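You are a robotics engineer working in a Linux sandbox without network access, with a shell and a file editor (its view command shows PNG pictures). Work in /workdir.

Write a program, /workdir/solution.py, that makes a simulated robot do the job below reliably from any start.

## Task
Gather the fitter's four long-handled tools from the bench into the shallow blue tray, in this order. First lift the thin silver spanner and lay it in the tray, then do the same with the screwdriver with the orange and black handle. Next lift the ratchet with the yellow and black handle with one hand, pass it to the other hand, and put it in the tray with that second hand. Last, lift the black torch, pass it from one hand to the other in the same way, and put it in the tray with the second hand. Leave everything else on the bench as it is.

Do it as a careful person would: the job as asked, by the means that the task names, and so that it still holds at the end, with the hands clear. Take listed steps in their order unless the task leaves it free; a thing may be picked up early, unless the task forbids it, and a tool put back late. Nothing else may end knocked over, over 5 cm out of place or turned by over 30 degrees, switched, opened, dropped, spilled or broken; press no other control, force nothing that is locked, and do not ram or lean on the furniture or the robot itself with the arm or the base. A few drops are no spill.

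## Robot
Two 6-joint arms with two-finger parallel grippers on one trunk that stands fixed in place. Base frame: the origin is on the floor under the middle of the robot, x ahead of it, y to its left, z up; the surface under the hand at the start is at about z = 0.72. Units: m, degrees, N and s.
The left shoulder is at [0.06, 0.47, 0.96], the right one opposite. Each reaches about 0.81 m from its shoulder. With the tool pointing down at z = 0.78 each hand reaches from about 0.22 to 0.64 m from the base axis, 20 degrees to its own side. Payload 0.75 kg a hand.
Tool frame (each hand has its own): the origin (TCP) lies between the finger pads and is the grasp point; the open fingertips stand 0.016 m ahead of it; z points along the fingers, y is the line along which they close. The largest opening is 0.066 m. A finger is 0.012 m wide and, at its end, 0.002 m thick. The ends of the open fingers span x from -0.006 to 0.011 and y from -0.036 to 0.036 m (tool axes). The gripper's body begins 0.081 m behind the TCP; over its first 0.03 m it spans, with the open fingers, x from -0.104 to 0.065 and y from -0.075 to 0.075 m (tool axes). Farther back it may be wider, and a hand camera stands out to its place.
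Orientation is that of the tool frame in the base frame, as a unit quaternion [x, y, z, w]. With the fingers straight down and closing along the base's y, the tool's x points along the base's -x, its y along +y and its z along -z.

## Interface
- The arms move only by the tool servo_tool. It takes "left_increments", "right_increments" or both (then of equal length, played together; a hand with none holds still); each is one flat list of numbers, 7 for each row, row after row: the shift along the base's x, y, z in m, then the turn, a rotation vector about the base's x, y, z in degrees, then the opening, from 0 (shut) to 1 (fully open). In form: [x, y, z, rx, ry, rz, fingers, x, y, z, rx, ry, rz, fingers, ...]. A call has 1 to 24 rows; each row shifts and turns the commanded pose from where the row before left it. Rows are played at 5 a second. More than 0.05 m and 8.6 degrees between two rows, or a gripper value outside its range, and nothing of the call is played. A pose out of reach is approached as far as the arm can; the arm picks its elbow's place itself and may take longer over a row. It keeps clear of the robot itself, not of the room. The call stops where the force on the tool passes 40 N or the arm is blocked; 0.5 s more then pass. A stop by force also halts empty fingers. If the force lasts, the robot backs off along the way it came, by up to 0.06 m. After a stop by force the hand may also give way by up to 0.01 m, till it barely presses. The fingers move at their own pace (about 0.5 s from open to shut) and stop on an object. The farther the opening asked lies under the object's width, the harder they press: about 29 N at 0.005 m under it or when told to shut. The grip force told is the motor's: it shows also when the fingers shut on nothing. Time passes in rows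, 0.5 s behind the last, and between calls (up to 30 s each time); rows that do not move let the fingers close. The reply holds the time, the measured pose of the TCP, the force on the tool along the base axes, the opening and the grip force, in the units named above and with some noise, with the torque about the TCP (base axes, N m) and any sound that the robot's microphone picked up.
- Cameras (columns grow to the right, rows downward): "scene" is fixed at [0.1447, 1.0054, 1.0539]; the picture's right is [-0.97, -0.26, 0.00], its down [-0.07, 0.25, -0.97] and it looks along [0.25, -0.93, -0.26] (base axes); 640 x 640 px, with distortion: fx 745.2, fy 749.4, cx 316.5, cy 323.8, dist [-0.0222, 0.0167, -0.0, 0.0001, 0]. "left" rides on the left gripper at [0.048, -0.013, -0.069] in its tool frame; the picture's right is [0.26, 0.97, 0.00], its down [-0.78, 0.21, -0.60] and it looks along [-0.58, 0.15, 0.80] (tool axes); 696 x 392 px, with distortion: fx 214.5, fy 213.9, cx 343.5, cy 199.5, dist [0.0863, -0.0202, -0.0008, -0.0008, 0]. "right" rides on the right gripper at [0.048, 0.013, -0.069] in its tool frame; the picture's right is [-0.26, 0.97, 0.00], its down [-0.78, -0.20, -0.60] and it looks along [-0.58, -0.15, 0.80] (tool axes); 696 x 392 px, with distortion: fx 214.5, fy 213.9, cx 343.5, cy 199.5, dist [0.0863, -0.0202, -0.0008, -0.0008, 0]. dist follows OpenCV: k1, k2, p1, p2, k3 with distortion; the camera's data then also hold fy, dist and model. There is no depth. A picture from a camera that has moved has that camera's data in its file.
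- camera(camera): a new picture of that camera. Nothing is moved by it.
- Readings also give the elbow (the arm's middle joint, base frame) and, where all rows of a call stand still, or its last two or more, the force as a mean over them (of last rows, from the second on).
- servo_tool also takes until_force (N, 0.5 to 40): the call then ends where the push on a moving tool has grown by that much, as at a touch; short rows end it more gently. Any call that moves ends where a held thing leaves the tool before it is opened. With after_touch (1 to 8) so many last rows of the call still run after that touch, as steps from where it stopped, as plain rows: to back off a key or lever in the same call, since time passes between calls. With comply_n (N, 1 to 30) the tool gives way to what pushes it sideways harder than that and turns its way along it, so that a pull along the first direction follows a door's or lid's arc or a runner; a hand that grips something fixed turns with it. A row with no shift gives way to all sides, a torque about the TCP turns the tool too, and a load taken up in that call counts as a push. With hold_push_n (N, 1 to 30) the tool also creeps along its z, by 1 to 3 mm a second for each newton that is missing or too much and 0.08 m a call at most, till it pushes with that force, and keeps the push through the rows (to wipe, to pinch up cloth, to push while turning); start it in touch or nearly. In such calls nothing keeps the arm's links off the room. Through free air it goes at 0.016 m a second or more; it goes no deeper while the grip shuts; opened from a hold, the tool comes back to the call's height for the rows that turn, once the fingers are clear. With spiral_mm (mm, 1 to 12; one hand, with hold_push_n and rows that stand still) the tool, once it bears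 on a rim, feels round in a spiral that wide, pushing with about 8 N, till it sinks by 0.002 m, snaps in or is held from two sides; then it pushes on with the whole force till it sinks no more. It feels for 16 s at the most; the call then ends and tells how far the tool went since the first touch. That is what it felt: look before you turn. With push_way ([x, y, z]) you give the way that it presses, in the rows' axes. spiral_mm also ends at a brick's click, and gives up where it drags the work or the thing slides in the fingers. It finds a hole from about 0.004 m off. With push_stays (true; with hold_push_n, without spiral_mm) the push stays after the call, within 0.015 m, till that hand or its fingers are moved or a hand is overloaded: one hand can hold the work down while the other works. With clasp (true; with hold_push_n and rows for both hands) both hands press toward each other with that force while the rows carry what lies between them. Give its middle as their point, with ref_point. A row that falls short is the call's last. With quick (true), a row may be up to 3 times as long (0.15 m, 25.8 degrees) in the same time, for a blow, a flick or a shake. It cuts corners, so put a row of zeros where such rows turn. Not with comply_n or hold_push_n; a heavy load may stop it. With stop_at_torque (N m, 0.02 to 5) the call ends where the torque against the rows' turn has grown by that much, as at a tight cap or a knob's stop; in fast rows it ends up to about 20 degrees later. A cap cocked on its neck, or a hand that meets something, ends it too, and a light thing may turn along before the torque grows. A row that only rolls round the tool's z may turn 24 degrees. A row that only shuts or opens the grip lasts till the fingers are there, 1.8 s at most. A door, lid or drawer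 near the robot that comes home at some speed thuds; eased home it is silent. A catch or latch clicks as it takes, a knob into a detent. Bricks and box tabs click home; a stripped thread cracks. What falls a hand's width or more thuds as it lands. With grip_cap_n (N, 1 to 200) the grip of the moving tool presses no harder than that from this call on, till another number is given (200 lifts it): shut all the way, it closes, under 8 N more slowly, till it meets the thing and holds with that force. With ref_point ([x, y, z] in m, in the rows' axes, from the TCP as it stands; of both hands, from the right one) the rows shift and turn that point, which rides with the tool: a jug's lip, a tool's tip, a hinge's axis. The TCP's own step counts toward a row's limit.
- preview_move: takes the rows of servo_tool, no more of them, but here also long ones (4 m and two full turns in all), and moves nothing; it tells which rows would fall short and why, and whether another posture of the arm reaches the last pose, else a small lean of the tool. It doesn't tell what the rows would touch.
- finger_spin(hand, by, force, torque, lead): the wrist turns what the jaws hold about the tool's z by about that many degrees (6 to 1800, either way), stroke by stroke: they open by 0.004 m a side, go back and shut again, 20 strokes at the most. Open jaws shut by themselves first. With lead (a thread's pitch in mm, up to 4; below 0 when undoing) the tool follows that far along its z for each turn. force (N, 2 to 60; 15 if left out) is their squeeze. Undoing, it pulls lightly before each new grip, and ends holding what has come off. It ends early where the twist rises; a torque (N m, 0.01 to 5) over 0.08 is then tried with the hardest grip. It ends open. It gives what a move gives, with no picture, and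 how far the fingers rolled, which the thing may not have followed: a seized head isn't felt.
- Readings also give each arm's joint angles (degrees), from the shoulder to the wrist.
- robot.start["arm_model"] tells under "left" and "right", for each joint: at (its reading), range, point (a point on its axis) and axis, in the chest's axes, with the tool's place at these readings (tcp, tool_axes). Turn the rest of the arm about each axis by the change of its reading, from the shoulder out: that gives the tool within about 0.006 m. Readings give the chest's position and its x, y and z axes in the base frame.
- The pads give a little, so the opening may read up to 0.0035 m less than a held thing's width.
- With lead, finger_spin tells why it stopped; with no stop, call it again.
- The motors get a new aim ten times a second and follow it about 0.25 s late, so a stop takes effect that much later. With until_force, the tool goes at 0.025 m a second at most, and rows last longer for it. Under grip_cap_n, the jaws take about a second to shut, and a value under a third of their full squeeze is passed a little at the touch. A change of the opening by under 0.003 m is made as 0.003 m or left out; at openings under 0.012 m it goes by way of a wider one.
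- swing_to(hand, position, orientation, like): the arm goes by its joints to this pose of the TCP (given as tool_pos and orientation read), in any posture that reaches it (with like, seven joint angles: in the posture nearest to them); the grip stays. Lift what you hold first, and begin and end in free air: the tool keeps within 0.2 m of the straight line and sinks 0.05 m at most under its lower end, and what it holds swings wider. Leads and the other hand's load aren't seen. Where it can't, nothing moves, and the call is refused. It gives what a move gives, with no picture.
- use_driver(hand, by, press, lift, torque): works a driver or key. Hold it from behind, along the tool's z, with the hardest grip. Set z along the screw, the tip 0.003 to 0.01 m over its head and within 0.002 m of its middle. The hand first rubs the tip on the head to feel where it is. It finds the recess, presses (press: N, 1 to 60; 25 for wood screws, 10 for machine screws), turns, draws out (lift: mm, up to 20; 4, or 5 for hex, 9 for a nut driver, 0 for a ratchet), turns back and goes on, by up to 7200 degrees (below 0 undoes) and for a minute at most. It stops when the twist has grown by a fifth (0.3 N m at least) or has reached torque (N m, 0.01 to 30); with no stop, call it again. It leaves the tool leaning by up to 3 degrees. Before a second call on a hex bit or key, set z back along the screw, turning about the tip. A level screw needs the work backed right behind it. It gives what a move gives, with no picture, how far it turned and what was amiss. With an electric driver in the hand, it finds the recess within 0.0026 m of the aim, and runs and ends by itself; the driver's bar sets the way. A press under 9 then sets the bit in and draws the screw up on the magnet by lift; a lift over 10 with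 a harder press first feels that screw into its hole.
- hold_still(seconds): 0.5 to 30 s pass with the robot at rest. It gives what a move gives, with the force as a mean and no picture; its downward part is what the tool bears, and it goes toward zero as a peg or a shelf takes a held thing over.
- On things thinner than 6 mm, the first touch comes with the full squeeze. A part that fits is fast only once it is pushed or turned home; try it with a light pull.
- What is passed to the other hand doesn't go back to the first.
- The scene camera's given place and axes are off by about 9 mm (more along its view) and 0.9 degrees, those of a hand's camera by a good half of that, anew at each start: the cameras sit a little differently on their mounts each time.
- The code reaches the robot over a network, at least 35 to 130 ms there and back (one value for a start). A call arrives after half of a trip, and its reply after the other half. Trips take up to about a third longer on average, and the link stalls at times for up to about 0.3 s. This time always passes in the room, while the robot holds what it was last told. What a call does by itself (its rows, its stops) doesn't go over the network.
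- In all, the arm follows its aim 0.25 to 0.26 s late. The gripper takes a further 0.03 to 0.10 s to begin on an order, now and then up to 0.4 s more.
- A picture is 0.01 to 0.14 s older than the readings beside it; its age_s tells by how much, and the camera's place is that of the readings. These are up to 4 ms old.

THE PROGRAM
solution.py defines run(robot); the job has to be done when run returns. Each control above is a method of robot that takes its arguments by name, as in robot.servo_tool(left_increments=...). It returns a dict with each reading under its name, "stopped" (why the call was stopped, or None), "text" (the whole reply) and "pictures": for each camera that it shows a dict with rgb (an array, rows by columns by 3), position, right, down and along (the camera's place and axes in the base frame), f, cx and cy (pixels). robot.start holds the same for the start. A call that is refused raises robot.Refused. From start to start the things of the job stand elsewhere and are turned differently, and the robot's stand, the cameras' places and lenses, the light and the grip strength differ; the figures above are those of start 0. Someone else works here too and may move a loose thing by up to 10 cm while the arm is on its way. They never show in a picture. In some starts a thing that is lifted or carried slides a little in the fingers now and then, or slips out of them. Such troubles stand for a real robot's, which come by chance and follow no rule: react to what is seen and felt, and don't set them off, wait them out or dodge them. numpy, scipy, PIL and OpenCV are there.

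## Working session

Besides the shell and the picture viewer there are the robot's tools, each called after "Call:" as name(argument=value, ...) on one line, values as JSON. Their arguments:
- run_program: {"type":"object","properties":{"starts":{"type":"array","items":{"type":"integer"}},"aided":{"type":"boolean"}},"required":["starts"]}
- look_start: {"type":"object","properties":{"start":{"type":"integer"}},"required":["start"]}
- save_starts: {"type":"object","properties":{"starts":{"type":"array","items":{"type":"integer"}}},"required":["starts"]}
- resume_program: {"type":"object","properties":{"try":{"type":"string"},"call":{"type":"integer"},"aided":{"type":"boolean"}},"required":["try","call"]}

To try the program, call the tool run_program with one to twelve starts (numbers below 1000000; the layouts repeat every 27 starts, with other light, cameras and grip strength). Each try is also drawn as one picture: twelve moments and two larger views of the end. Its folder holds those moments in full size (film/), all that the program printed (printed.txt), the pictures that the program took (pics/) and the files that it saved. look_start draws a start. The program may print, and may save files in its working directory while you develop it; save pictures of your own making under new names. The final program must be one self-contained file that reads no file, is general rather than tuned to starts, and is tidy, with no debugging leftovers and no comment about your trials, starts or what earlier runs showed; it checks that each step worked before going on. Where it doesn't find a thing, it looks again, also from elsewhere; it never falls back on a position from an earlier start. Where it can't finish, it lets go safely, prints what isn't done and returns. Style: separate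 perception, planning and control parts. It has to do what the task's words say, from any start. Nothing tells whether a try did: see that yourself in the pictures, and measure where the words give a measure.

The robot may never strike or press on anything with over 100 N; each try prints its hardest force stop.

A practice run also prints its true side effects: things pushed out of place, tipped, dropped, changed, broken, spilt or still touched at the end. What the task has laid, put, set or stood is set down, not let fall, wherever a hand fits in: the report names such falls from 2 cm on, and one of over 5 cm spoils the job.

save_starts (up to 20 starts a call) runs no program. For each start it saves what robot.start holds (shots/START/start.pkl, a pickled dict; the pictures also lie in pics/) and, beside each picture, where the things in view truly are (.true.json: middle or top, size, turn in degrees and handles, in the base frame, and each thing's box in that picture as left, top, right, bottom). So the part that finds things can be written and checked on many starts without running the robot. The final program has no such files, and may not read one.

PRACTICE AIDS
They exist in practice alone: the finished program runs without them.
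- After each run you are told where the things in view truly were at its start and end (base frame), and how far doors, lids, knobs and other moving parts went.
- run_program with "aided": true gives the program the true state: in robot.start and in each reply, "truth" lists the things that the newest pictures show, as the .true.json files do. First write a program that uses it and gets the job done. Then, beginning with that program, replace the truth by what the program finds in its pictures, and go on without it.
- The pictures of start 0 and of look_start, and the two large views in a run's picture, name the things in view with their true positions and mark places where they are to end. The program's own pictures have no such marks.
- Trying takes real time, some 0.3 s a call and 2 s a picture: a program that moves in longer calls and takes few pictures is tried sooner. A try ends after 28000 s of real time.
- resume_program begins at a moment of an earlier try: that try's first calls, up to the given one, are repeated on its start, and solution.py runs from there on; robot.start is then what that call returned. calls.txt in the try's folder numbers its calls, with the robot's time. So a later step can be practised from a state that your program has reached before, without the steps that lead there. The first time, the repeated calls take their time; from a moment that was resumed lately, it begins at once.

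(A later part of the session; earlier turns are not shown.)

```bash
cd /workdir; cat src/30_perception.py
```

```text
# ======================================================================================
# Perception
# ======================================================================================

class ArmModel:
    """How one arm and its camera truly stand, given what their readings say."""

    def __init__(self, hand, start):
        self.hand = hand
        told = start["arm_model"][hand]
        chest = Pose(start["chest position"], np.transpose(start["chest axes"]))
        tcp = chest @ Pose(told["tcp"], np.transpose(told["tool_axes"]))
        self.told_mount = tcp.inv() @ camera_pose(start["pictures"][hand])
        self.mount = self.told_mount
        self.offsets = np.zeros(6)
        self.white = None

    def true_pose(self, joints, told):
        return forward(self.hand, joints + self.offsets) @ forward(self.hand, joints).inv() @ told

    def told_pose(self, true):
        joints = inverse(self.hand, true)
        return forward(self.hand, joints - self.offsets) @ forward(self.hand, joints).inv() @ true


def camera_pose(picture):
    u, _, v = np.linalg.svd(np.transpose([picture["right"], picture["down"], picture["along"]]))
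    return Pose(picture["position"], u @ v)


@dataclass(frozen=True)
class Lens:
    focal: tuple
    centre: tuple
    distortion: tuple
    size: tuple

    @classmethod
    def of(cls, picture):
        return cls((picture["f"], picture.get("fy", picture["f"])), (picture["cx"], picture["cy"]),
                   tuple(picture.get("dist", np.zeros(5))), picture["rgb"].shape[1::-1])

    def project(self, points):
        """Pixels of points given in the camera's frame; far off the picture if out of view."""
        flat = points[..., :2] / np.maximum(points[..., 2:], 1e-4)
        x, y = flat[..., 0], flat[..., 1]
        r2 = np.minimum(x * x + y * y, 3.2)
        k1, k2, p1, p2, k3 = self.distortion
        radial = 1 + r2 * (k1 + r2 * (k2 + r2 * k3))
        flat = np.clip(flat, -4, 4)
        x, y = flat[..., 0], flat[..., 1]
        bent = np.stack([x * radial + 2 * p1 * x * y + p2 * (r2 + 2 * x * x),
                         y * radial + 2 * p2 * x * y + p1 * (r2 + 2 * y * y)], -1)
        return np.where(points[..., 2:] > 1e-3, bent * self.focal + self.centre, -1000.0)

    def rays(self, pixels):
        (fx, fy), (cx, cy) = self.focal, self.centre
        flat = cv2.undistortPointsIter(
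            np.array(pixels, float).reshape(-1, 1, 2),
            np.array([[fx, 0, cx], [0, fy, cy], [0, 0, 1]]), np.array(self.distortion),
            None, None, (cv2.TERM_CRITERIA_COUNT, 12, 0)).reshape(np.shape(pixels))
        return np.concatenate([flat, np.ones_like(flat[..., :1])], -1)

    @cached_property
    def all_rays(self):
        pixels = lattice(np.arange(self.size[1]), np.arange(self.size[0]))[..., ::-1]
        return self.rays(pixels).astype(np.float32)


@lru_cache(maxsize=None)
def shared(lens):
    """One object for equal lenses, so that their rays are worked out once."""
    return lens


def sample(image, pixels, outside=np.nan):
    """Bilinear values of an image at an array of pixels."""
    flat = pixels.reshape(-1, 2).astype(np.float32)
    padded = np.pad(flat, ((0, -len(flat) % 1024), (0, 0))).reshape(-1, 1024, 2)
    values = cv2.remap(image, padded, None, cv2.INTER_LINEAR, borderValue=float(outside))
    return values.ravel()[:len(flat)].reshape(pixels.shape[:-1])


def blur(image, sigma):
    return cv2.GaussianBlur(image, (0, 0), sigma)


def grow(mask, radius):
    disc = cv2.getStructuringElement(cv2.MORPH_ELLIPSE, (2 * radius + 1,) * 2)
    return cv2.dilate(mask.astype(np.uint8), disc) > 0


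def in_work_zone(points):
    (x0, x1), (y0, y1) = WORK_ZONE
    x, y = points[..., 0], points[..., 1]
    return (x > x0) & (x < x1) & (y > y0) & (y < y1)


class View:
    """One picture of a hand's camera, with where it was taken from."""

    def __init__(self, picture, model, joints, opening):
        self.rgb = picture["rgb"]
        self.lens = shared(Lens.of(picture))
        self.model, self.joints, self.opening = model, joints, opening
        self.told_hand = camera_pose(picture) @ model.told_mount.inv()
        self.covered = np.zeros(self.rgb.shape[:2], bool)
        self.masked = {}

    @property
    def hand(self):
        return self.model.true_pose(self.joints, self.told_hand)

    @property
    def camera(self):
        return self.hand @ self.model.mount

    def pixels(self, points):
        return self.lens.project(self.camera.local(points))

    def ground(self, height):
        """Where each pixel's ray meets the level plane at this height."""
        camera = self.camera
        rays = self.lens.all_rays @ camera.R.T.astype(np.float32)
        return camera.p + rays * ((height - camera.p[2]) / np.minimum(rays[..., 2:], -1e-3))

    def cover(self, centres, radii):
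        """Marks balls (such as the parts of a held tool) as hiding what lies behind them."""
        rays = unit(self.lens.all_rays[::2, ::2])
        mask = np.zeros(rays.shape[:2], bool)
        for centre, radius in zip(self.camera.local(centres), radii):
            distance = np.linalg.norm(centre)
            limit = np.sqrt(max(1 - (radius / distance)**2, 0))
            mask |= rays @ (centre / distance).astype(np.float32) > limit
        self.covered |= cv2.resize(mask.astype(np.uint8), self.lens.size) > 0
        self.masked.clear()

    @cached_property
    def fingers(self):
        mount = self.model.mount
        rays = self.lens.all_rays[::2, ::2] @ mount.R.T.astype(np.float32)
        mask = np.zeros(rays.shape[:2], bool)
        for side in (-1, 1):
            normals, offsets = finger_planes(self.opening, side, margin=0.001)
            rate = rays @ normals.T.astype(np.float32)
            reach = (offsets - normals @ mount.p) / np.where(rate == 0, 1e-9, rate)
            enter = np.where(rate < 0, reach, 0).max(-1)
            mask |= enter < np.where(rate >= 0, reach, np.inf).min(-1)
        return grow(cv2.resize(mask.astype(np.uint8), self.lens.size), 2)

    @cached_property
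    def colour(self):
        """The picture scaled so that the grey bench is about (1, 1, 1)."""
        smooth = blur(self.rgb.astype(np.float32), 0.8)
        if self.model.white is None:
            pixels = smooth[in_work_zone(self.ground(BENCH)) & ~self.fingers]
            plain = np.ptp(pixels, axis=1) < 0.25 * pixels.max(1)
            self.model.white = np.median(pixels[plain] if plain.sum() > 500 else pixels, axis=0)
        return smooth / self.model.white + 0.02

    @cached_property
    def looks(self):
        """For each kind of surface, how much each pixel looks like it (0 to 1)."""
        red, green, blue = cv2.split(self.colour)
        bright = np.maximum(np.maximum(red, green), blue)
        warm = ramp((red - blue) / (red + blue + 0.15), 0.1, 0.32)
        hue = (red - green) / np.maximum(red - blue, 0.05)
        tray = (ramp((blue - green) / (blue + green + 0.1), 0.07, 0.17)
                * ramp((green - red) / np.maximum(blue - green, 0.02), 1.0, 0.65))
        log = np.log(bright + 0.1)
        edges = blur(cv2.magnitude(cv2.Sobel(log, -1, 1, 0), cv2.Sobel(log, -1, 0, 1)) / 8, 1.0)
        grain = np.percentile(edges[~self.fingers], 30)
        edges = np.maximum(edges - 1.5 * grain, 0)
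        edges = edges / (edges + np.float32(0.02))
        dark = ramp(log, 0.2, -1.1) * (1 - warm) * (1 - tray)
        floor = ramp(blur((2 * green - red - blue) / (red + green + blue), 2), 0.025, 0.06)
        return {"warm": warm, "blue": tray, "dark": dark, "steel": edges * (1 - warm) * (1 - tray),
                "yellow": warm * ramp(hue, 0.5, 0.35), "orange": warm * ramp(hue, 0.42, 0.58),
                "busy": np.max([ramp(edges, 0.2, 0.7), ramp(dark, 0.4, 0.7), warm, floor / 2], 0)}

    @cached_property
    def log_colour(self):
        return cv2.split(np.log(self.colour + 0.1))

    def look(self, kind):
        """One of the looks, with NaN where the fingers or a held tool are in the way."""
        if kind not in self.masked:
            self.masked[kind] = np.where(self.fingers | self.covered, np.float32("nan"),
                                         self.looks[kind])
        return self.masked[kind]


# ---- Searching the bench from above -----------------------------------------------------

def mosaic(views, kind, points):
    """A look at these points, averaged over the views (nearer ones count more)."""
    total, weight = np.zeros(points.shape[:-1]), np.zeros(points.shape[:-1])
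    for view in views:
        values = sample(view.look(kind), view.pixels(points))
        nearness = np.isfinite(values) / ((points - view.camera.p)**2).sum(-1)**2
        total += np.nan_to_num(values) * nearness
        weight += nearness
    return np.where(weight > 0, total / np.maximum(weight, 1e-9), np.nan).astype(np.float32)


def sweep(parts, cell, yaws):
    """Tries a pattern at every cell and yaw; returns each cell's best score and its yaw.

    A part is a map and some points; the score is the product of the maps' means at the points.
    """
    pad = int(max(np.linalg.norm(points[:, :2], axis=1).max() for _, points in parts) / cell) + 2
    rows, columns = parts[0][0].shape
    padded = [np.pad(values, pad, mode="edge") for values, _ in parts]
    best, best_yaw = np.zeros((rows, columns), np.float32), np.zeros((rows, columns))
    for yaw in yaws:
        score = 1
        for values, (_, points) in zip(padded, parts):
            offsets = np.rint(points[:, :2] @ rot_z(yaw)[:2, :2].T / cell).astype(int) + pad
            score = score * sum(values[i:i + rows, j:j + columns] for i, j in offsets) / len(points)
        best_yaw[score > best] = yaw
        best = np.maximum(best, score)
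    return best, best_yaw


def level_grid(zone, cell, height):
    (x0, x1), (y0, y1) = zone
    return lattice(np.arange(x0, x1, cell), np.arange(y0, y1, cell), [height])[:, :, 0]


# ---- The tray -----------------------------------------------------------------------------

def search_tray(views):
    """The tray's rough pose, or None if too little blue is seen."""
    cell = 0.005
    grid = level_grid(WORK_ZONE, cell, BENCH + TRAY_RIM / 2)
    blue = mosaic(views, "blue", grid)
    inside = lattice(np.linspace(-1, 1, 13), np.linspace(-1, 1, 7)).reshape(-1, 2)
    outside = inside[np.abs(inside).max(1) == 1] * (TRAY_HALF + 0.01)
    score, yaw = sweep([(np.nan_to_num(blue, nan=0.3), inside * (TRAY_HALF - 0.005)),
                        (1 - np.nan_to_num(blue, nan=0.2), outside)],
                       cell, np.arange(0, 180, 4) * DEG)
    best = np.unravel_index(score.argmax(), score.shape)
    return Pose([*grid[best][:2], BENCH], rot_z(yaw[best])) if score[best] > 0.35 else None


def tray_outline(view, tray):
    """Rays (in the camera's frame) to the outer edge of the blue that lies near the tray."""
    near = tray_distance(tray.local(view.ground(BENCH + TRAY_RIM / 2))) < 0.06
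    hidden = view.fingers | view.covered
    mask = ((view.looks["blue"] > 0.5) & near & ~hidden).astype(np.uint8)
    mask = cv2.morphologyEx(mask, cv2.MORPH_OPEN, np.ones((3, 3), np.uint8))
    contours = [c[:, 0] for c in cv2.findContours(mask, cv2.RETR_EXTERNAL, cv2.CHAIN_APPROX_NONE)[0]
                if cv2.contourArea(c) > 120]
    if not contours:
        return np.zeros((0, 3))
    pixels = np.concatenate(contours)
    straight = (view.lens.rays(pixels)[:, :2] * view.lens.focal).astype(np.float32)
    hull = cv2.convexHull(straight)
    outer = np.array([cv2.pointPolygonTest(hull, (float(x), float(y)), True) < 2.5
                      for x, y in straight])
    blocked = grow(np.pad((hidden | ~near)[1:-1, 1:-1], 1, constant_values=True), 4)
    pixels = pixels[outer & ~blocked[pixels[:, 1], pixels[:, 0]]]
    if len(pixels) < 10:
        return np.zeros((0, 3))
    smooth = blur(mask.astype(np.float32), 2)
    normals = -unit(np.stack([cv2.Sobel(smooth, -1, *order)[pixels[:, 1], pixels[:, 0]]
                              for order in ((1, 0), (0, 1))], -1))
    steps = np.linspace(-3, 3, 25)
    blueness = view.colour[..., 2] - view.colour[..., :2].mean(-1)
    profile = sample(blueness, pixels[:, None] + steps[:, None] * normals[:, None], 0)
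    fall = np.maximum(profile[:, :-2] - profile[:, 2:], 0)**3 + 1e-12
    offset = fall @ steps[1:-1] / fall.sum(1)
    return view.lens.rays(pixels + offset[:, None] * normals)


def outline_misfit(rays, camera, tray, focal):
    """By how many pixels rays miss the outline of the tray (rim or foot, whichever shows)."""
    seen_from = tray.inv() @ camera
    rays = rays @ seen_from.R.T
    misses = []
    for height, inset in ((TRAY_RIM, 0.0), (0.0, 0.002)):
        depth = (height - seen_from.p[2]) / np.minimum(rays[:, 2], -0.02)
        misses.append(tray_distance(seen_from.p + depth[:, None] * rays, inset) * focal / depth)
    return np.minimum(*misses)


def robust_fit(misfit, prior):
    """Least squares that sheds outliers step by step; prior holds each unknown's spread."""
    x, weights = np.zeros(len(prior)), 1.0
    for scale in (20, 5, 2, 1, 0.7):
        fit = optimize.least_squares(
            lambda x: np.r_[misfit(x) * weights / max(scale / 2, 1), x / prior], x,
            x_scale=prior, max_nfev=8)
        x = fit.x
        weights = 1 / (1 + (misfit(x) / (2 * scale))**2)
    jacobian = fit.jac[:-len(prior)]
    return x, jacobian.T @ jacobian, np.abs(misfit(x)) < 1.5


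def fit_tray(views, tray):
    """The tray's pose refined from its outline, or None if the outline doesn't settle it."""
    seen = [(tray_outline(view, tray), view.camera, view.lens.focal[0]) for view in views]
    if sum(len(rays) for rays, _, _ in seen) < 80:
        return None

    def placed(x):
        return tray.nudged(np.array([x[0], x[1], 0, 0, 0, x[2]]))

    def misfit(x):
        return np.concatenate([outline_misfit(rays, camera, placed(x), focal) / 2
                               for rays, camera, focal in seen])

    x, _, good = robust_fit(misfit, np.array([0.02, 0.02, 0.2]))
    return placed(x) if good.mean() > 0.5 else None


def tray_sighting(view, tray):
    """The camera's pose in the tray's frame and its weight matrix, or None."""
    rays, camera = tray_outline(view, tray), view.camera
    if len(rays) < 150:
        return None
    x, information, good = robust_fit(
        lambda x: outline_misfit(rays, camera.nudged(x), tray, view.lens.focal[0]),
        np.array([0.03] * 3 + [0.1] * 3))
    if good.mean() < 0.7:
        return None
    play = np.diag([0.001] * 3 + [0.25 * DEG] * 3)**2
    covariance = np.linalg.inv(information / 4 + np.eye(6)) + play
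    return tray.inv() @ camera.nudged(x), np.linalg.cholesky(np.linalg.inv(covariance)).T


# ---- Calibration --------------------------------------------------------------------------

def locate_fingertips(views):
    """Moves the camera's mount so that the fingertips appear where these views show them.

    The views share one opening.  Returns how well the outline matched (0 to 1).
    """
    model, lens = views[0].model, views[0].lens
    brightest = np.max([blur(view.rgb.max(2).astype(np.float32), 0.7) for view in views], axis=0)
    log = np.log(brightest + 8)
    edges = np.array([fingertip_edges(views[0].opening, side) for side in (-1, 1)])

    def contrast(shifts, width):
        pixels = lens.project((edges - model.told_mount.p - shifts[:, None, None, None])
                              @ model.told_mount.R)
        normals = unit(pixels[..., -1:, :] - pixels[..., :1, :])[..., ::-1] * [1, -1]
        outward = pixels.mean(-2, keepdims=True) - pixels.mean((-2, -3), keepdims=True)
        normals *= np.sign((normals * outward).sum(-1, keepdims=True))
        step = sample(log, pixels + width * normals, 0) - sample(log, pixels - width * normals, 0)
        return np.tanh(step).mean((1, 2, 3))

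    shift = np.zeros(3)
    for span, width in ((0.014, 5.0), (0.005, 2.5), (0.002, 1.2), (0.0008, 1.0)):
        shifts = shift + lattice(*[np.linspace(-span, span, 13)] * 3).reshape(-1, 3)
        scores = contrast(shifts, width)
        shift = shifts[np.argsort(scores)[-8:]].mean(0)
    model.mount = model.told_mount.shifted(shift)
    for view in views:
        view.__dict__.pop("fingers", None)
    return contrast(shift[None], 3.0)[0]


def calibrate(models, sightings, tray):
    """Fits joint offsets and camera tilts to (view, pose in the tray, weight) sightings.

    Returns the tray's pose and each sighting's misfit in standard deviations.
    """
    spread_of_arm = np.r_[np.array([1.2, 0.9, 0.9, 2.2, 2.2, 2.2, 0.4, 0.4, 0.4]) * DEG,
                          0.0007, 0.0004, 0.0012]
    spread = np.r_[spread_of_arm, spread_of_arm, 0.05, 0.05, 0.2]
    mounts = {hand: models[hand].mount for hand in HANDS}
    tips = Pose([0.002, 0, FINGERTIP])

    def settle(x):
        for hand, own in zip(HANDS, (x[:12], x[12:24])):
            models[hand].offsets = own[:6]
            models[hand].mount = tips @ Pose(own[9:], rotation(own[6:9])) @ tips.inv() @ mounts[hand]
        return tray.nudged(np.array([x[24], x[25], 0, 0, 0, x[26]]))

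    def misfits(x):
        placed = settle(x)
        return np.array([weight @ view.camera.step_to(placed @ seen)
                         for view, seen, weight in sightings])

    x = np.zeros(len(spread))
    for loss in ("linear", "soft_l1"):
        x = optimize.least_squares(lambda x: np.r_[misfits(x).ravel(), x / spread], x,
                                   x_scale=spread, loss=loss, f_scale=2.5, max_nfev=12).x
    errors = np.sqrt((misfits(x)**2).mean(1))
    return settle(x), errors
```

```bash
cd /workdir; cat src/40_tools.py src/60_control.py
```

```text
# ---- The tools ------------------------------------------------------------------------------

@dataclass
class Sighting:
    """A tool's pose, how well what is in view agrees with it, and how much of it is in view."""
    pose: Pose
    agreement: float
    seen: float

    @property
    def score(self):
        return (self.agreement - NO_EVIDENCE) * self.seen


NO_EVIDENCE = 0.2
END_WEIGHT = 5


def contrast(view, kind, inside, outside):
    """How much more like the tool's surface the picture is at inner than at outer pixels."""
    if kind != "steel":
        return np.tanh(2.5 * (sample(view.look(kind), inside) - sample(view.look(kind), outside)))
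    steps = [sample(channel, inside) - sample(channel, outside) for channel in view.log_colour]
    plain = 1 - sample(view.look("warm"), inside) - sample(view.looks["blue"], inside) / 2
    return np.tanh(3 * np.abs(steps).max(0)) * plain


def silhouette(tool, x, eye, centres, axes):
    """For many poses: the tool's two sides at each x as seen from the eye, and their normals.

    Also gives the surface's nearest and farthest line.
    """
    along, to_eye = axes[:, None, :, 0], (eye - centres)[:, None]
    across = axes[:, None, :, 1] if tool.flat else unit(np.cross(to_eye, along))
    front = np.cross(along, across)
    front = front * np.sign((to_eye * front).sum(-1, keepdims=True))
    spine = centres[:, None] + x[:, None] * along
    width = tool.half_width(x)[:, None]
    taper = (tool.half_width(x + 0.0005) - tool.half_width(x - 0.0005))[:, None] / 0.001
    facing = (width + taper * ((eye - spine) * along).sum(-1, keepdims=True)) / (
        to_eye * front).sum(-1, keepdims=True) * (not tool.flat)
    facing = np.clip(facing, -0.95, 0.95)
    radial = facing * front + np.multiply.outer([1, -1], np.sqrt(1 - facing**2) * across)
    depth = front * tool.half_height(x)[:, None]
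    return (spine + width * radial, unit(radial - taper * along),
            np.array([spine + depth, spine - depth * (not tool.flat)]))


def evidence(tool, view, centres, axes, span):
    """For many poses: the mean evidence in view, and the share of the tool that is in view.

    The tool's outline is tested with pairs of pixels, span to either side of it.
    """
    x = tool.spine(0.005)[:, 0] * (1 - 0.001 / tool.half_length)
    sides, normals, faces = silhouette(tool, x, view.camera.p, centres, axes)
    sides, beside, faces = view.pixels(np.array([sides, sides + 0.001 * normals, faces]))
    outward = unit(beside - sides)
    half = np.linalg.norm(sides[0] - sides[1], axis=-1, keepdims=True) / 2
    inside, outside = sides - outward * np.minimum(span, half), sides + outward * span
    values = []
    for start, end, kind in tool.bands:
        own = (x >= start) & (x < end)
        values += list(contrast(view, kind, inside[:, :, own], outside[:, :, own]))
        surface = sample(view.look(kind), faces[0][:, own])
        values += [surface - 0.3] if kind in ("steel", "dark") else [surface] * 3
    for last, kind in ((np.s_[:4], tool.bands[0][2]), (np.s_[:-5:-1], tool.bands[-1][2])):
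        rim = np.concatenate(faces[:, :, last], 1)
        onward = unit(rim[:, :1] - rim[:, 3:4])
        tip = np.take_along_axis(rim, (rim * onward).sum(-1, keepdims=True).argmax(1)[:, None], 1)
        values += [contrast(view, kind, tip - span * onward, tip + span * onward)] * END_WEIGHT
    values = np.concatenate(values, 1)
    seen = np.isfinite(values).mean(1)
    return np.nan_to_num(values).mean(1) / np.maximum(seen, 1e-6), seen


def refine(tool, views, pose, freedoms, pivot=None):
    """The best match near a pose.

    freedoms: rows of a shift and a turn (about pivot), each as large as the doubt about it.
    """
    pivot = pose.p if pivot is None else pivot
    random = np.random.default_rng(0)

    def poses(amounts):
        steps = amounts @ freedoms
        turns = Rotation.from_rotvec(steps[:, 3:]).as_matrix()
        return pivot + steps[:, :3] + turns @ (pose.p - pivot), turns @ pose.R

    def judge(amounts, span):
        results = np.array([evidence(tool, view, *poses(amounts), span) for view in views])
        seen = results[:, 1].sum(0)
        return (results[:, 0] * results[:, 1]).sum(0) / np.maximum(seen, 1e-6), seen / len(views)

    nearness = 0.1 / min(np.linalg.norm(view.camera.p - pose.p) for view in views)
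    mean, spread = np.zeros(len(freedoms)), np.eye(len(freedoms))
    for span in (14, 10, 7, 5, 4, 3, 2.5):
        amounts = random.multivariate_normal(mean, spread, 50 * len(freedoms))
        agreement, seen = judge(amounts, max(span * nearness, 2.0))
        scores = agreement * ramp(seen, 0, 0.4) + 0.05 * seen - 0.003 * (amounts**2).sum(1)
        best = amounts[np.argsort(scores)[-5 * len(freedoms):]]
        mean, spread = best.mean(0), 1.3 * np.cov(best.T) + 0.1 * spread
    agreement, seen = judge(mean[None], max(4 * nearness, 2.5))
    return Sighting(Pose(*(part[0] for part in poses(mean[None]))), agreement[0], seen[0])


def lying_freedoms(pose, shift, turn, loose=False):
    """Doubts about a thing on the bench; a loose one may also lie higher, or tilted."""
    rows = [[shift, 0, 0, 0, 0, 0], [0, shift, 0, 0, 0, 0], [0, 0, 0, 0, 0, turn]]
    if loose:
        rows += [[0, 0, 0.005, 0, 0, 0], [0, 0, 0, *pose.R[:, 1] * 4 * DEG]]
    return np.array(rows)


def margins(tool):
    """Groups of points round the tool, a finger's width away: its two sides and its two ends."""
    spine = tool.spine(0.02)
    aside = np.outer(tool.half_width(spine[:, 0]) + 0.016, [0, 1, 0])
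    end = lattice(tool.half_length + np.array([0.017, 0.026]), [-0.005, 0.005], [0]).reshape(-1, 3)
    return [spine + aside, spine - aside, end, -end]


def candidates(tool, views, zone, count):
    """The most promising lying poses within a zone of the bench."""
    cell = 0.004
    grid = level_grid(zone, cell, BENCH + tool.height)
    maps = {kind: np.nan_to_num(mosaic(views, kind, grid), nan=0.25) + np.float32(0.05)
            for kind in {"busy", *(band[2] for band in tool.bands)}}
    parts = [(maps[kind], np.c_[np.arange(start + 0.006, end - 0.003, 0.009)] * [1, 0])
             for start, end, kind in tool.bands]
    parts += [(1 - 0.6 * maps["busy"], points) for points in margins(tool)]
    score, yaw = sweep(parts, cell, np.arange(0, 360, 5) * DEG)
    peaks = np.argwhere(score == ndimage.maximum_filter(score, 11))
    peaks = peaks[np.argsort(-score[tuple(peaks.T)])[:count]]
    return [tool.lying(*grid[i, j, :2], yaw[i, j]) for i, j in peaks]


def clearest(tool, views, pose, count):
    """The views that show most of a tool at this pose."""
    def worth(view):
        seen = np.isfinite(sample(view.look("warm"), view.pixels(pose.apply(tool.spine()))))
        return seen.mean()**2 / np.linalg.norm(view.camera.p - pose.p)

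    return sorted(views, key=worth)[-count:]


def search_tool(tool, views, zone, expected=None):
    """The best sighting of a lying tool in a zone."""
    guesses = candidates(tool, views, zone, 4)
    sightings = []
    for guess in guesses + [tool.lying(*guesses[0].p[:2], guesses[0].yaw + np.pi)]:
        sightings.append(refine(tool, clearest(tool, views, guess, 2), guess,
                                lying_freedoms(guess, 0.006, 4 * DEG)))
    for s in sightings:
        s.busy = np.nanmean(mosaic(clearest(tool, views, s.pose, 2), "busy", s.pose.apply(np.concatenate(margins(tool)))))
    return sorted(sightings, key=lambda sighting: -sighting.score+sighting.busy*.5)
# ======================================================================================
# Control
# ======================================================================================

ROWS_PER_CALL = 24
ROW_TURN = 8.2 * DEG


class Setback(Exception):
    """A step didn't work out."""


class Arms:
    """The two arms, driven to true poses, with their grippers and cameras."""

    def __init__(self, robot):
        self.robot, self.reading = robot, robot.start
        self.models = {hand: ArmModel(hand, robot.start) for hand in HANDS}
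        self.asked = {hand: self.opening(hand) for hand in HANDS}

    def opening(self, hand):
        return self.reading[hand + "_opening"]

    def told(self, hand):
        return Pose(self.reading[hand + "_tool_pos"],
                    quaternion_matrix(self.reading[hand + "_orientation"]))

    def pose(self, hand):
        return self.models[hand].true_pose(joints_of(hand, self.reading), self.told(hand))

    def view_of(self, hand, reply):
        return View(reply["pictures"][hand], self.models[hand], joints_of(hand, self.reading),
                    self.opening(hand))

    def look(self, hand):
        return self.view_of(hand, self.robot.camera(camera=hand))

    def play(self, steps, **options):
        """Plays {hand: steps}; a step is a shift and a rotation vector."""
        count = max(map(len, steps.values()))
        rows = {}
        for hand, own in steps.items():
            rows[hand] = np.zeros((count, 7))
            rows[hand][:len(own), :6] = np.array(own) / [1, 1, 1, DEG, DEG, DEG]
            rows[hand][:, 6] = np.clip(self.asked[hand] / FULL_OPENING, 0, 1)
        for first in range(0, count, ROWS_PER_CALL):
            try:
                self.reading = self.robot.servo_tool(**options, **{
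                    hand + "_increments": own[first:first + ROWS_PER_CALL].ravel().tolist()
                    for hand, own in rows.items()})
            except self.robot.Refused as refusal:
                raise Setback(f"a move was refused: {refusal}") from refusal
            if self.reading["stopped"]:
                raise Setback(f"a move was stopped: {self.reading['stopped']}")

    def steps(self, hand, path, stride):
        steps, before = [], self.told(hand)
        for pose in map(self.models[hand].told_pose, path):
            distance, angle = before.gap(pose)
            count = int(max(distance / stride, angle / ROW_TURN)) + 1
            steps += [before.step_to(pose) / count] * count
            before = pose
        return steps

    def follow(self, paths, stride=0.045):
        """Moves along {hand: poses} and comes to rest."""
        self.play({hand: self.steps(hand, path, stride) + [np.zeros(6)]
                   for hand, path in paths.items()})

    def settle(self, hand, target, tolerance=0.002, tries=3):
        """Takes out what the joints' friction has left over; returns the remaining distance."""
        for _ in range(tries):
            distance, angle = self.pose(hand).gap(target)
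            if distance < tolerance and angle < tolerance / 0.12:
                break
            self.play({hand: self.steps(hand, [target], 0.008)})
        return self.pose(hand).gap(target)[0]

    def close_in(self, hand, target, tolerance=0.002):
        """Goes straight to a pose, slowly over the last stretch."""
        away = self.pose(hand).p - target.p
        short = target.shifted(unit(away) * min(np.linalg.norm(away), 0.012))
        self.play({hand: self.steps(hand, [short], 0.02)})
        return self.settle(hand, target, tolerance)

    def touch_down(self, hand):
        """Lets the hand creep on until it bears lightly on what is under it."""
        self.play({hand: [np.zeros(6)] * 6}, hold_push_n=2)

    def set_opening(self, hand, opening):
        """Moves the fingers and returns where they came to rest."""
        self.asked[hand] = opening
        self.play({hand: [np.zeros(6)] * 3})
        return self.opening(hand)
```

```bash
cd /workdir; cat src/50_planning.py
```

```text
# ======================================================================================
# Planning
# ======================================================================================

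CARRY_HEIGHT = BENCH + 0.125
EASY_STRETCH = 0.575
HOPELESS = 40.0


def free_pose(x, y, z, hand, yaw=0.0, roll=0.0):
    """A hand pose given as for the left hand; the right hand's is its mirror image."""
    side = SIDE[hand]
    return Pose([x, side * y, z], rot_x(-side * roll) @ rot_z(side * yaw) @ DOWNWARD)


def parking(hand):
    return free_pose(0.27, 0.40, 1.0, hand, yaw=-15 * DEG)


def hand_clearance(points, opening):
    """About how far points (in the hand's frame) are from the fingers and from the rest."""
    mirrored = np.c_[points[:, 0], np.abs(points[:, 1]), points[:, 2]]
    normals, offsets = finger_planes(opening, 1, margin=0.0)
    beyond = np.maximum(HAND_BOXES[:, 0] - points[:, None], points[:, None] - HAND_BOXES[:, 1])
    boxes = np.linalg.norm(np.maximum(beyond, 0), axis=-1) + np.minimum(beyond.max(-1), 0)
    return np.minimum((mirrored @ normals.T - offsets).max(1), boxes.min(1))


def lowest_fingertip(pose, opening):
    corners = lattice([-0.003, 0.008], np.array([-1, 1]) * (opening / 2 + 0.002), [FINGERTIP])
    return pose.apply(corners)[..., 2].min()


def posture_cost(hand, pose):
    """Grows as the arm nears its full stretch or the ends of its joints."""
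    joints = inverse(hand, pose)
    slack = np.minimum(joints - JOINT_RANGE[:, 0], JOINT_RANGE[:, 1] - joints)
    reach = stretch(hand, pose)
    return ((np.maximum(14 * DEG - slack, 0) / (3 * DEG))**2).sum() + 0.05 * joints[3]**2 + (
        max(reach - EASY_STRETCH, 0) / 0.015)**2 + (max(reach - 0.596, 0) / 0.0015)**2


@dataclass
class Load:
    """A tool in a hand."""
    tool: Tool
    in_hand: Pose


class Surroundings:
    """What a hand and its load keep clear of, as balls: rows of x, y, z and radius."""

    def __init__(self, *groups):
        self.balls = np.concatenate([TRUNK, *groups])

    def cost(self, hand, pose, opening, load=None):
        """How bad it is for the hand to be at this pose."""
        near = self.balls[np.linalg.norm(self.balls[:, :3] - pose.p, axis=1) < 0.36]
        overlaps = [BENCH + 0.02 - pose.apply(HAND_CORNERS)[:, 2].min()]
        if len(near):
            points = pose.local(near[:, :3])
            overlaps.append((near[:, 3] - hand_clearance(points, opening)).max())
            if load:
                along = load.in_hand.local(points)
                along[:, 0] = np.maximum(np.abs(along[:, 0]) - load.tool.half_length, 0)
                overlaps.append((near[:, 3] + 0.02 - np.linalg.norm(along, axis=1)).max())
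        return posture_cost(hand, pose) + ((np.maximum(overlaps, 0) / 0.005)**2).sum()


# ---- Ways through free air ----------------------------------------------------------------

def way(hand, corners, turns):
    """Poses along straight legs, the hand turning as its joints would take it.

    turns gives, for each corner, how much of the whole turn is done by then.
    """
    first, last = inverse(hand, corners[0]), inverse(hand, corners[-1])
    poses = []
    for start, end, before, after in zip(corners, corners[1:], turns, turns[1:]):
        sweep_angle = np.linalg.norm(last - first) * (after - before)
        count = int(max(np.linalg.norm(end.p - start.p) / 0.04, sweep_angle / (10 * DEG))) + 1
        for t in np.arange(1, count + 1) / count:
            joints = first + (last - first) * (before + t * (after - before))
            pose = Pose(start.p + t * (end.p - start.p), forward(hand, joints).R)
            outward = unit(pose.p - pose.R[:, 2] * WRIST_TO_TCP - SHOULDER[hand])
            poses.append(pose.shifted(-outward * max(stretch(hand, pose) - 0.592, 0)))
    return poses[:-1] + [corners[-1]]


def plan_route(hand, start, goal, surroundings, opening, load=None):
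    """The straight way if it is clear, else the best way round or over."""
    def cost(poses):
        return max(surroundings.cost(hand, pose, opening, load) for pose in poses)

    best = way(hand, [start, goal], [0, 1])
    best_cost, enough = cost(best), cost([start, goal]) + 1
    middle = (start.p + goal.p) / 2
    detours = [[middle + [dx, dy, dz]] for dz in (0, 0.06) for dx, dy in
               ((-0.05, 0), (0.05, 0), (-0.1, 0), (-0.05, 0.1), (-0.05, -0.1))]
    detours += [[np.r_[start.p[:2], z], np.r_[goal.p[:2], z]] for z in (0.93, 1.02)]
    for points in detours:
        for turns in ([0.5], [0], [1]) if len(points) == 1 else ([0, 1],):
            if best_cost <= enough:
                return best
            poses = way(hand, [start, *map(Pose, points), goal], [0, *turns, 1])
            if cost(poses) < best_cost - 0.5:
                best, best_cost = poses, cost(poses)
    return best


# ---- Views ----------------------------------------------------------------------------------

def plan_tray_views(model, lens, tray, surroundings):
    """Poses in unlike postures from which a shut hand sees the tray well."""
    hand = model.hand
    outline = tray.apply(lattice([-1, -0.5, 0, 0.5, 1], [-1, 0, 1], [0]).reshape(-1, 3)
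                         * [*TRAY_HALF, 0])
    normals, offsets = finger_planes(0.0, 1, margin=0.003)
    poses = []
    for yaw, roll in ((-50, 0), (50, 15), (170, 30), (0, 65), (-20, 35)):
        options = []
        for x, y, z in itertools.product(np.arange(0.26, 0.47, 0.05), np.arange(-0.1, 0.31, 0.05),
                                         (0.89, 0.95, 1.01)):
            pose = free_pose(x, y, z, hand, yaw * DEG, roll * DEG)
            camera = pose @ model.mount
            pixels = lens.project(camera.local(outline))
            seen = ((pixels > 8) & (pixels < np.array(lens.size) - 8)).all(1)
            sight = model.mount.p + unit(pose.local(outline) - model.mount.p) * np.arange(
                0.03, 0.11, 0.01)[:, None, None]
            sight[..., 1] = np.abs(sight[..., 1])
            seen &= ((sight @ normals.T - offsets).max(-1) > 0).all(0)
            options.append((8 * (1 - seen.mean()) + 10 * np.linalg.norm(camera.p - tray.p), pose))
        options.sort(key=lambda option: option[0])
        poses += itertools.islice(
            (pose for _, pose in options if surroundings.cost(hand, pose, 0.0) < 0.6), 1)
    return poses


# ---- Grips and stances ----------------------------------------------------------------------

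GRIP_DEPTH = 0.014
PITCHES = np.array([0, -12, 12, -24, 24]) * DEG
ROLLS = np.array([0, -8, 8, -16, 16, -24, 24, -32, 32, -38, 38, -44, 44]) * DEG


@dataclass
class Stance:
    """A hand's pose at a tool, and what speaks against it."""
    cost: float
    pose: Pose


def grip_at(x, flipped, pitch):
    """The tool's pose in a hand that holds it at x."""
    axes = rot_y(pitch) @ rot_z(np.pi * flipped) @ DOWNWARD
    return Pose([x, 0, 0] - axes[:, 2] * (FINGERTIP - GRIP_DEPTH), axes).inv()


def grips_at(x):
    return [(grip_at(x, flipped, pitch), (pitch / (18 * DEG))**2)
            for pitch in PITCHES for flipped in (False, True)]


def grip_place(in_hand):
    """Where along the tool the fingers hold it."""
    return in_hand.inv().p[0]


def holding(pose, in_hand, roll):
    return pose @ Pose(R=rot_x(roll)) @ in_hand.inv()


def best_stance(hand, tool, pose, in_hand, opening, surroundings, picking):
    """The best lean about a lying tool's axis, with the fingertips above what it lies on."""
    x = grip_place(in_hand)
    floor = pose.apply([x, 0, 0])[2] - tool.height - tool.slope * x + (0 if tool.flat else 0.002)
    best = Stance(np.inf, None)
    for roll in ROLLS[:1] if picking and tool.flat else ROLLS:
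        cost = (roll / (20 * DEG))**2
        if cost > best.cost:
            break
        stance = holding(pose, in_hand, roll)
        sunk = max(floor - lowest_fingertip(stance, opening), 0)
        if picking:
            stance = stance.shifted(stance.R[:, 2] * sunk / -abs(stance.R[2, 2]))
            cost += 0 if tool.flat else (sunk / 0.005)**2 + HOPELESS * (sunk > 0.011)
        else:
            stance = stance.shifted(UP * sunk)
            cost += 0 if tool.flat else (sunk / 0.01)**2
        cost += surroundings.cost(hand, stance, opening)
        if cost < best.cost:
            best = Stance(cost, stance)
    return best


def backed_off(pose, distance):
    return pose.shifted(-pose.R[:, 2] * distance)


def raised(hand, pose, height):
    """The pose taken up to this height, and drawn in if the arm can't reach it there."""
    lifted = Pose([*pose.p[:2], max(height, pose.p[2])], pose.R)
    wrist = lifted.p - lifted.R[:, 2] * WRIST_TO_TCP - SHOULDER[hand]
    room = np.sqrt(0.594**2 - wrist[2]**2)
    return lifted.shifted(-unit(wrist * [1, 1, 0]) * max(np.hypot(*wrist[:2]) - room, 0))


# ---- The pass -------------------------------------------------------------------------------

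PASS_HEIGHT = BENCH + 0.15
PASS_ROLL = 85 * DEG
PASS_APPROACH = 0.075


def facing(hand, pose, in_hand):
    """The hand's pose at a tool in the air, coming from its own side."""
    return holding(pose, in_hand, -SIDE[hand] * np.sign(pose.R[0, 0]) * PASS_ROLL)


def plan_pass(giver, load, taking_grip, tray, surroundings, now):
    """Where the tool is to be while it is passed."""
    taker = OTHER[giver]
    joints = inverse(giver, now)

    def cost(pose):
        giving, taking = facing(giver, pose, load.in_hand), facing(taker, pose, taking_grip)
        over_tray = ramp(tray_distance(tray.local(pose.apply(load.tool.spine()))), 0.03, 0).mean()
        below = pose.p - UP * (PASS_HEIGHT - BENCH)
        return (surroundings.cost(giver, giving, 0.03, load)
                + surroundings.cost(taker, taking, FULL_OPENING)
                + surroundings.cost(taker, backed_off(taking, PASS_APPROACH), FULL_OPENING)
                + 0.1 * np.sum((inverse(giver, giving) - joints)**2) + 0.7 * over_tray
                + sum(ramp(np.linalg.norm(below[:2] - SHOULDER[hand][:2]), 0.55, 0.65)
                      for hand in HANDS))

    return min((Pose([x, y, PASS_HEIGHT], rot_z(yaw)) for x in (0.31, 0.35, 0.39)
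                for y in (-0.06, 0.0, 0.06, 0.12) for yaw in (0, np.pi)), key=cost)


# ---- Room in the tray -----------------------------------------------------------------------

STATIONS = np.arange(-0.125, 0.126, 0.005)
RELEASE_PLAY = 0.008


def footprint(tool, poses):
    """For poses in the tray's frame: the tool's two sides at each station along the tray."""
    spine = tool.spine(0.004)
    points = np.array([pose.apply(spine) for pose in poses])
    radius = tool.half_width(spine[:, 0]) - (0.002 if tool.flat else 0)
    here = np.abs(points[..., 0, None] - STATIONS) < 0.0051
    low = np.where(here, (points[..., 1] - radius)[..., None], np.inf).min(1)
    high = np.where(here, (points[..., 1] + radius)[..., None], -np.inf).max(1)
    return np.stack([low, high], 1).astype(np.float32)


def crowding(first, second):
    """The cost of each pair of footprints for lying too close."""
    with np.errstate(invalid="ignore"):
        gap = np.maximum((first[:, None, 0] - second[None, :, 1]).min(-1),
                         (second[None, :, 0] - first[:, None, 1]).min(-1))
    return (np.clip(0.007 - gap, 0, 0.03) / 0.004)**2


class Berths:
    """The places that one tool could take in the tray, each with its own cost."""

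    def __init__(self, tool, tray, hand, x, laid):
        self.tool = tool
        play = TRAY_HALF[0] - TRAY_WALL - tool.half_length - 0.009
        self.poses = [tool.lying(u, v, yaw, TRAY_FLOOR) for u in (-play, 0, play)
                      for v in np.arange(-0.051, 0.052, 0.003) for yaw in (0, np.pi)]
        self.body = footprint(tool, self.poses)
        grips = np.array([pose.apply([x, 0, 0]) for pose in self.poses])
        to_shoulder = tray.local(SHOULDER[hand])[:2] - grips[:, :2]
        too_far = np.maximum(np.linalg.norm(to_shoulder, axis=1) - EASY_STRETCH, 0)
        lean = too_far * unit(to_shoulder)[:, 1]
        wedge = (tool.half_width(x) + 0.009
                 + 0.15 * np.maximum(np.stack([-lean, lean], 1), 0)) * [-1, 1]
        at_grip = np.abs(grips[:, :1] - STATIONS) < 0.016
        fingers = np.where(at_grip[:, None], (grips[:, 1:2] + wedge)[..., None],
                           np.array([[np.inf], [-np.inf]]))
        self.reach = np.stack([np.minimum(self.body[:, 0], fingers[:, 0]),
                               np.maximum(self.body[:, 1], fingers[:, 1])], 1).astype(np.float32)
        inner = TRAY_HALF[1] - TRAY_WALL
        walls = np.array([[-1, -inner], [inner, 1]])[..., None]
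        self.cost = crowding(self.reach, walls).sum(1) + (too_far / 0.07)**4
        for other, pose in laid.items():
            self.cost += self.beside(other, footprint(other, [tray.inv() @ pose]))[:, 0]

    def beside(self, other, bodies):
        """The cost of each place against each of these footprints of a tool laid earlier."""
        return crowding(self.body if other.flat else self.reach, bodies)


def plan_places(berths, tray, count=8):
    """The best places for the first of these tools that leave room for the later ones."""
    chosen = np.arange(len(berths[0].poses))[:, None]
    totals = berths[0].cost
    for later in berths[1:]:
        table = totals[:, None] + later.cost
        for column, earlier in zip(chosen.T, berths):
            table = table + later.beside(earlier.tool, earlier.body).T[column]
        kept = np.argsort(table, axis=None)[:6000]
        rows, columns = np.unravel_index(kept, table.shape)
        chosen, totals = np.c_[chosen[rows], columns], table[rows, columns]
    best = np.full(len(berths[0].poses), np.inf)
    np.minimum.at(best, chosen[:, 0], totals)
    return [(best[i], tray @ berths[0].poses[i]) for i in np.argsort(best)[:count]
            if np.isfinite(best[i])]
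```

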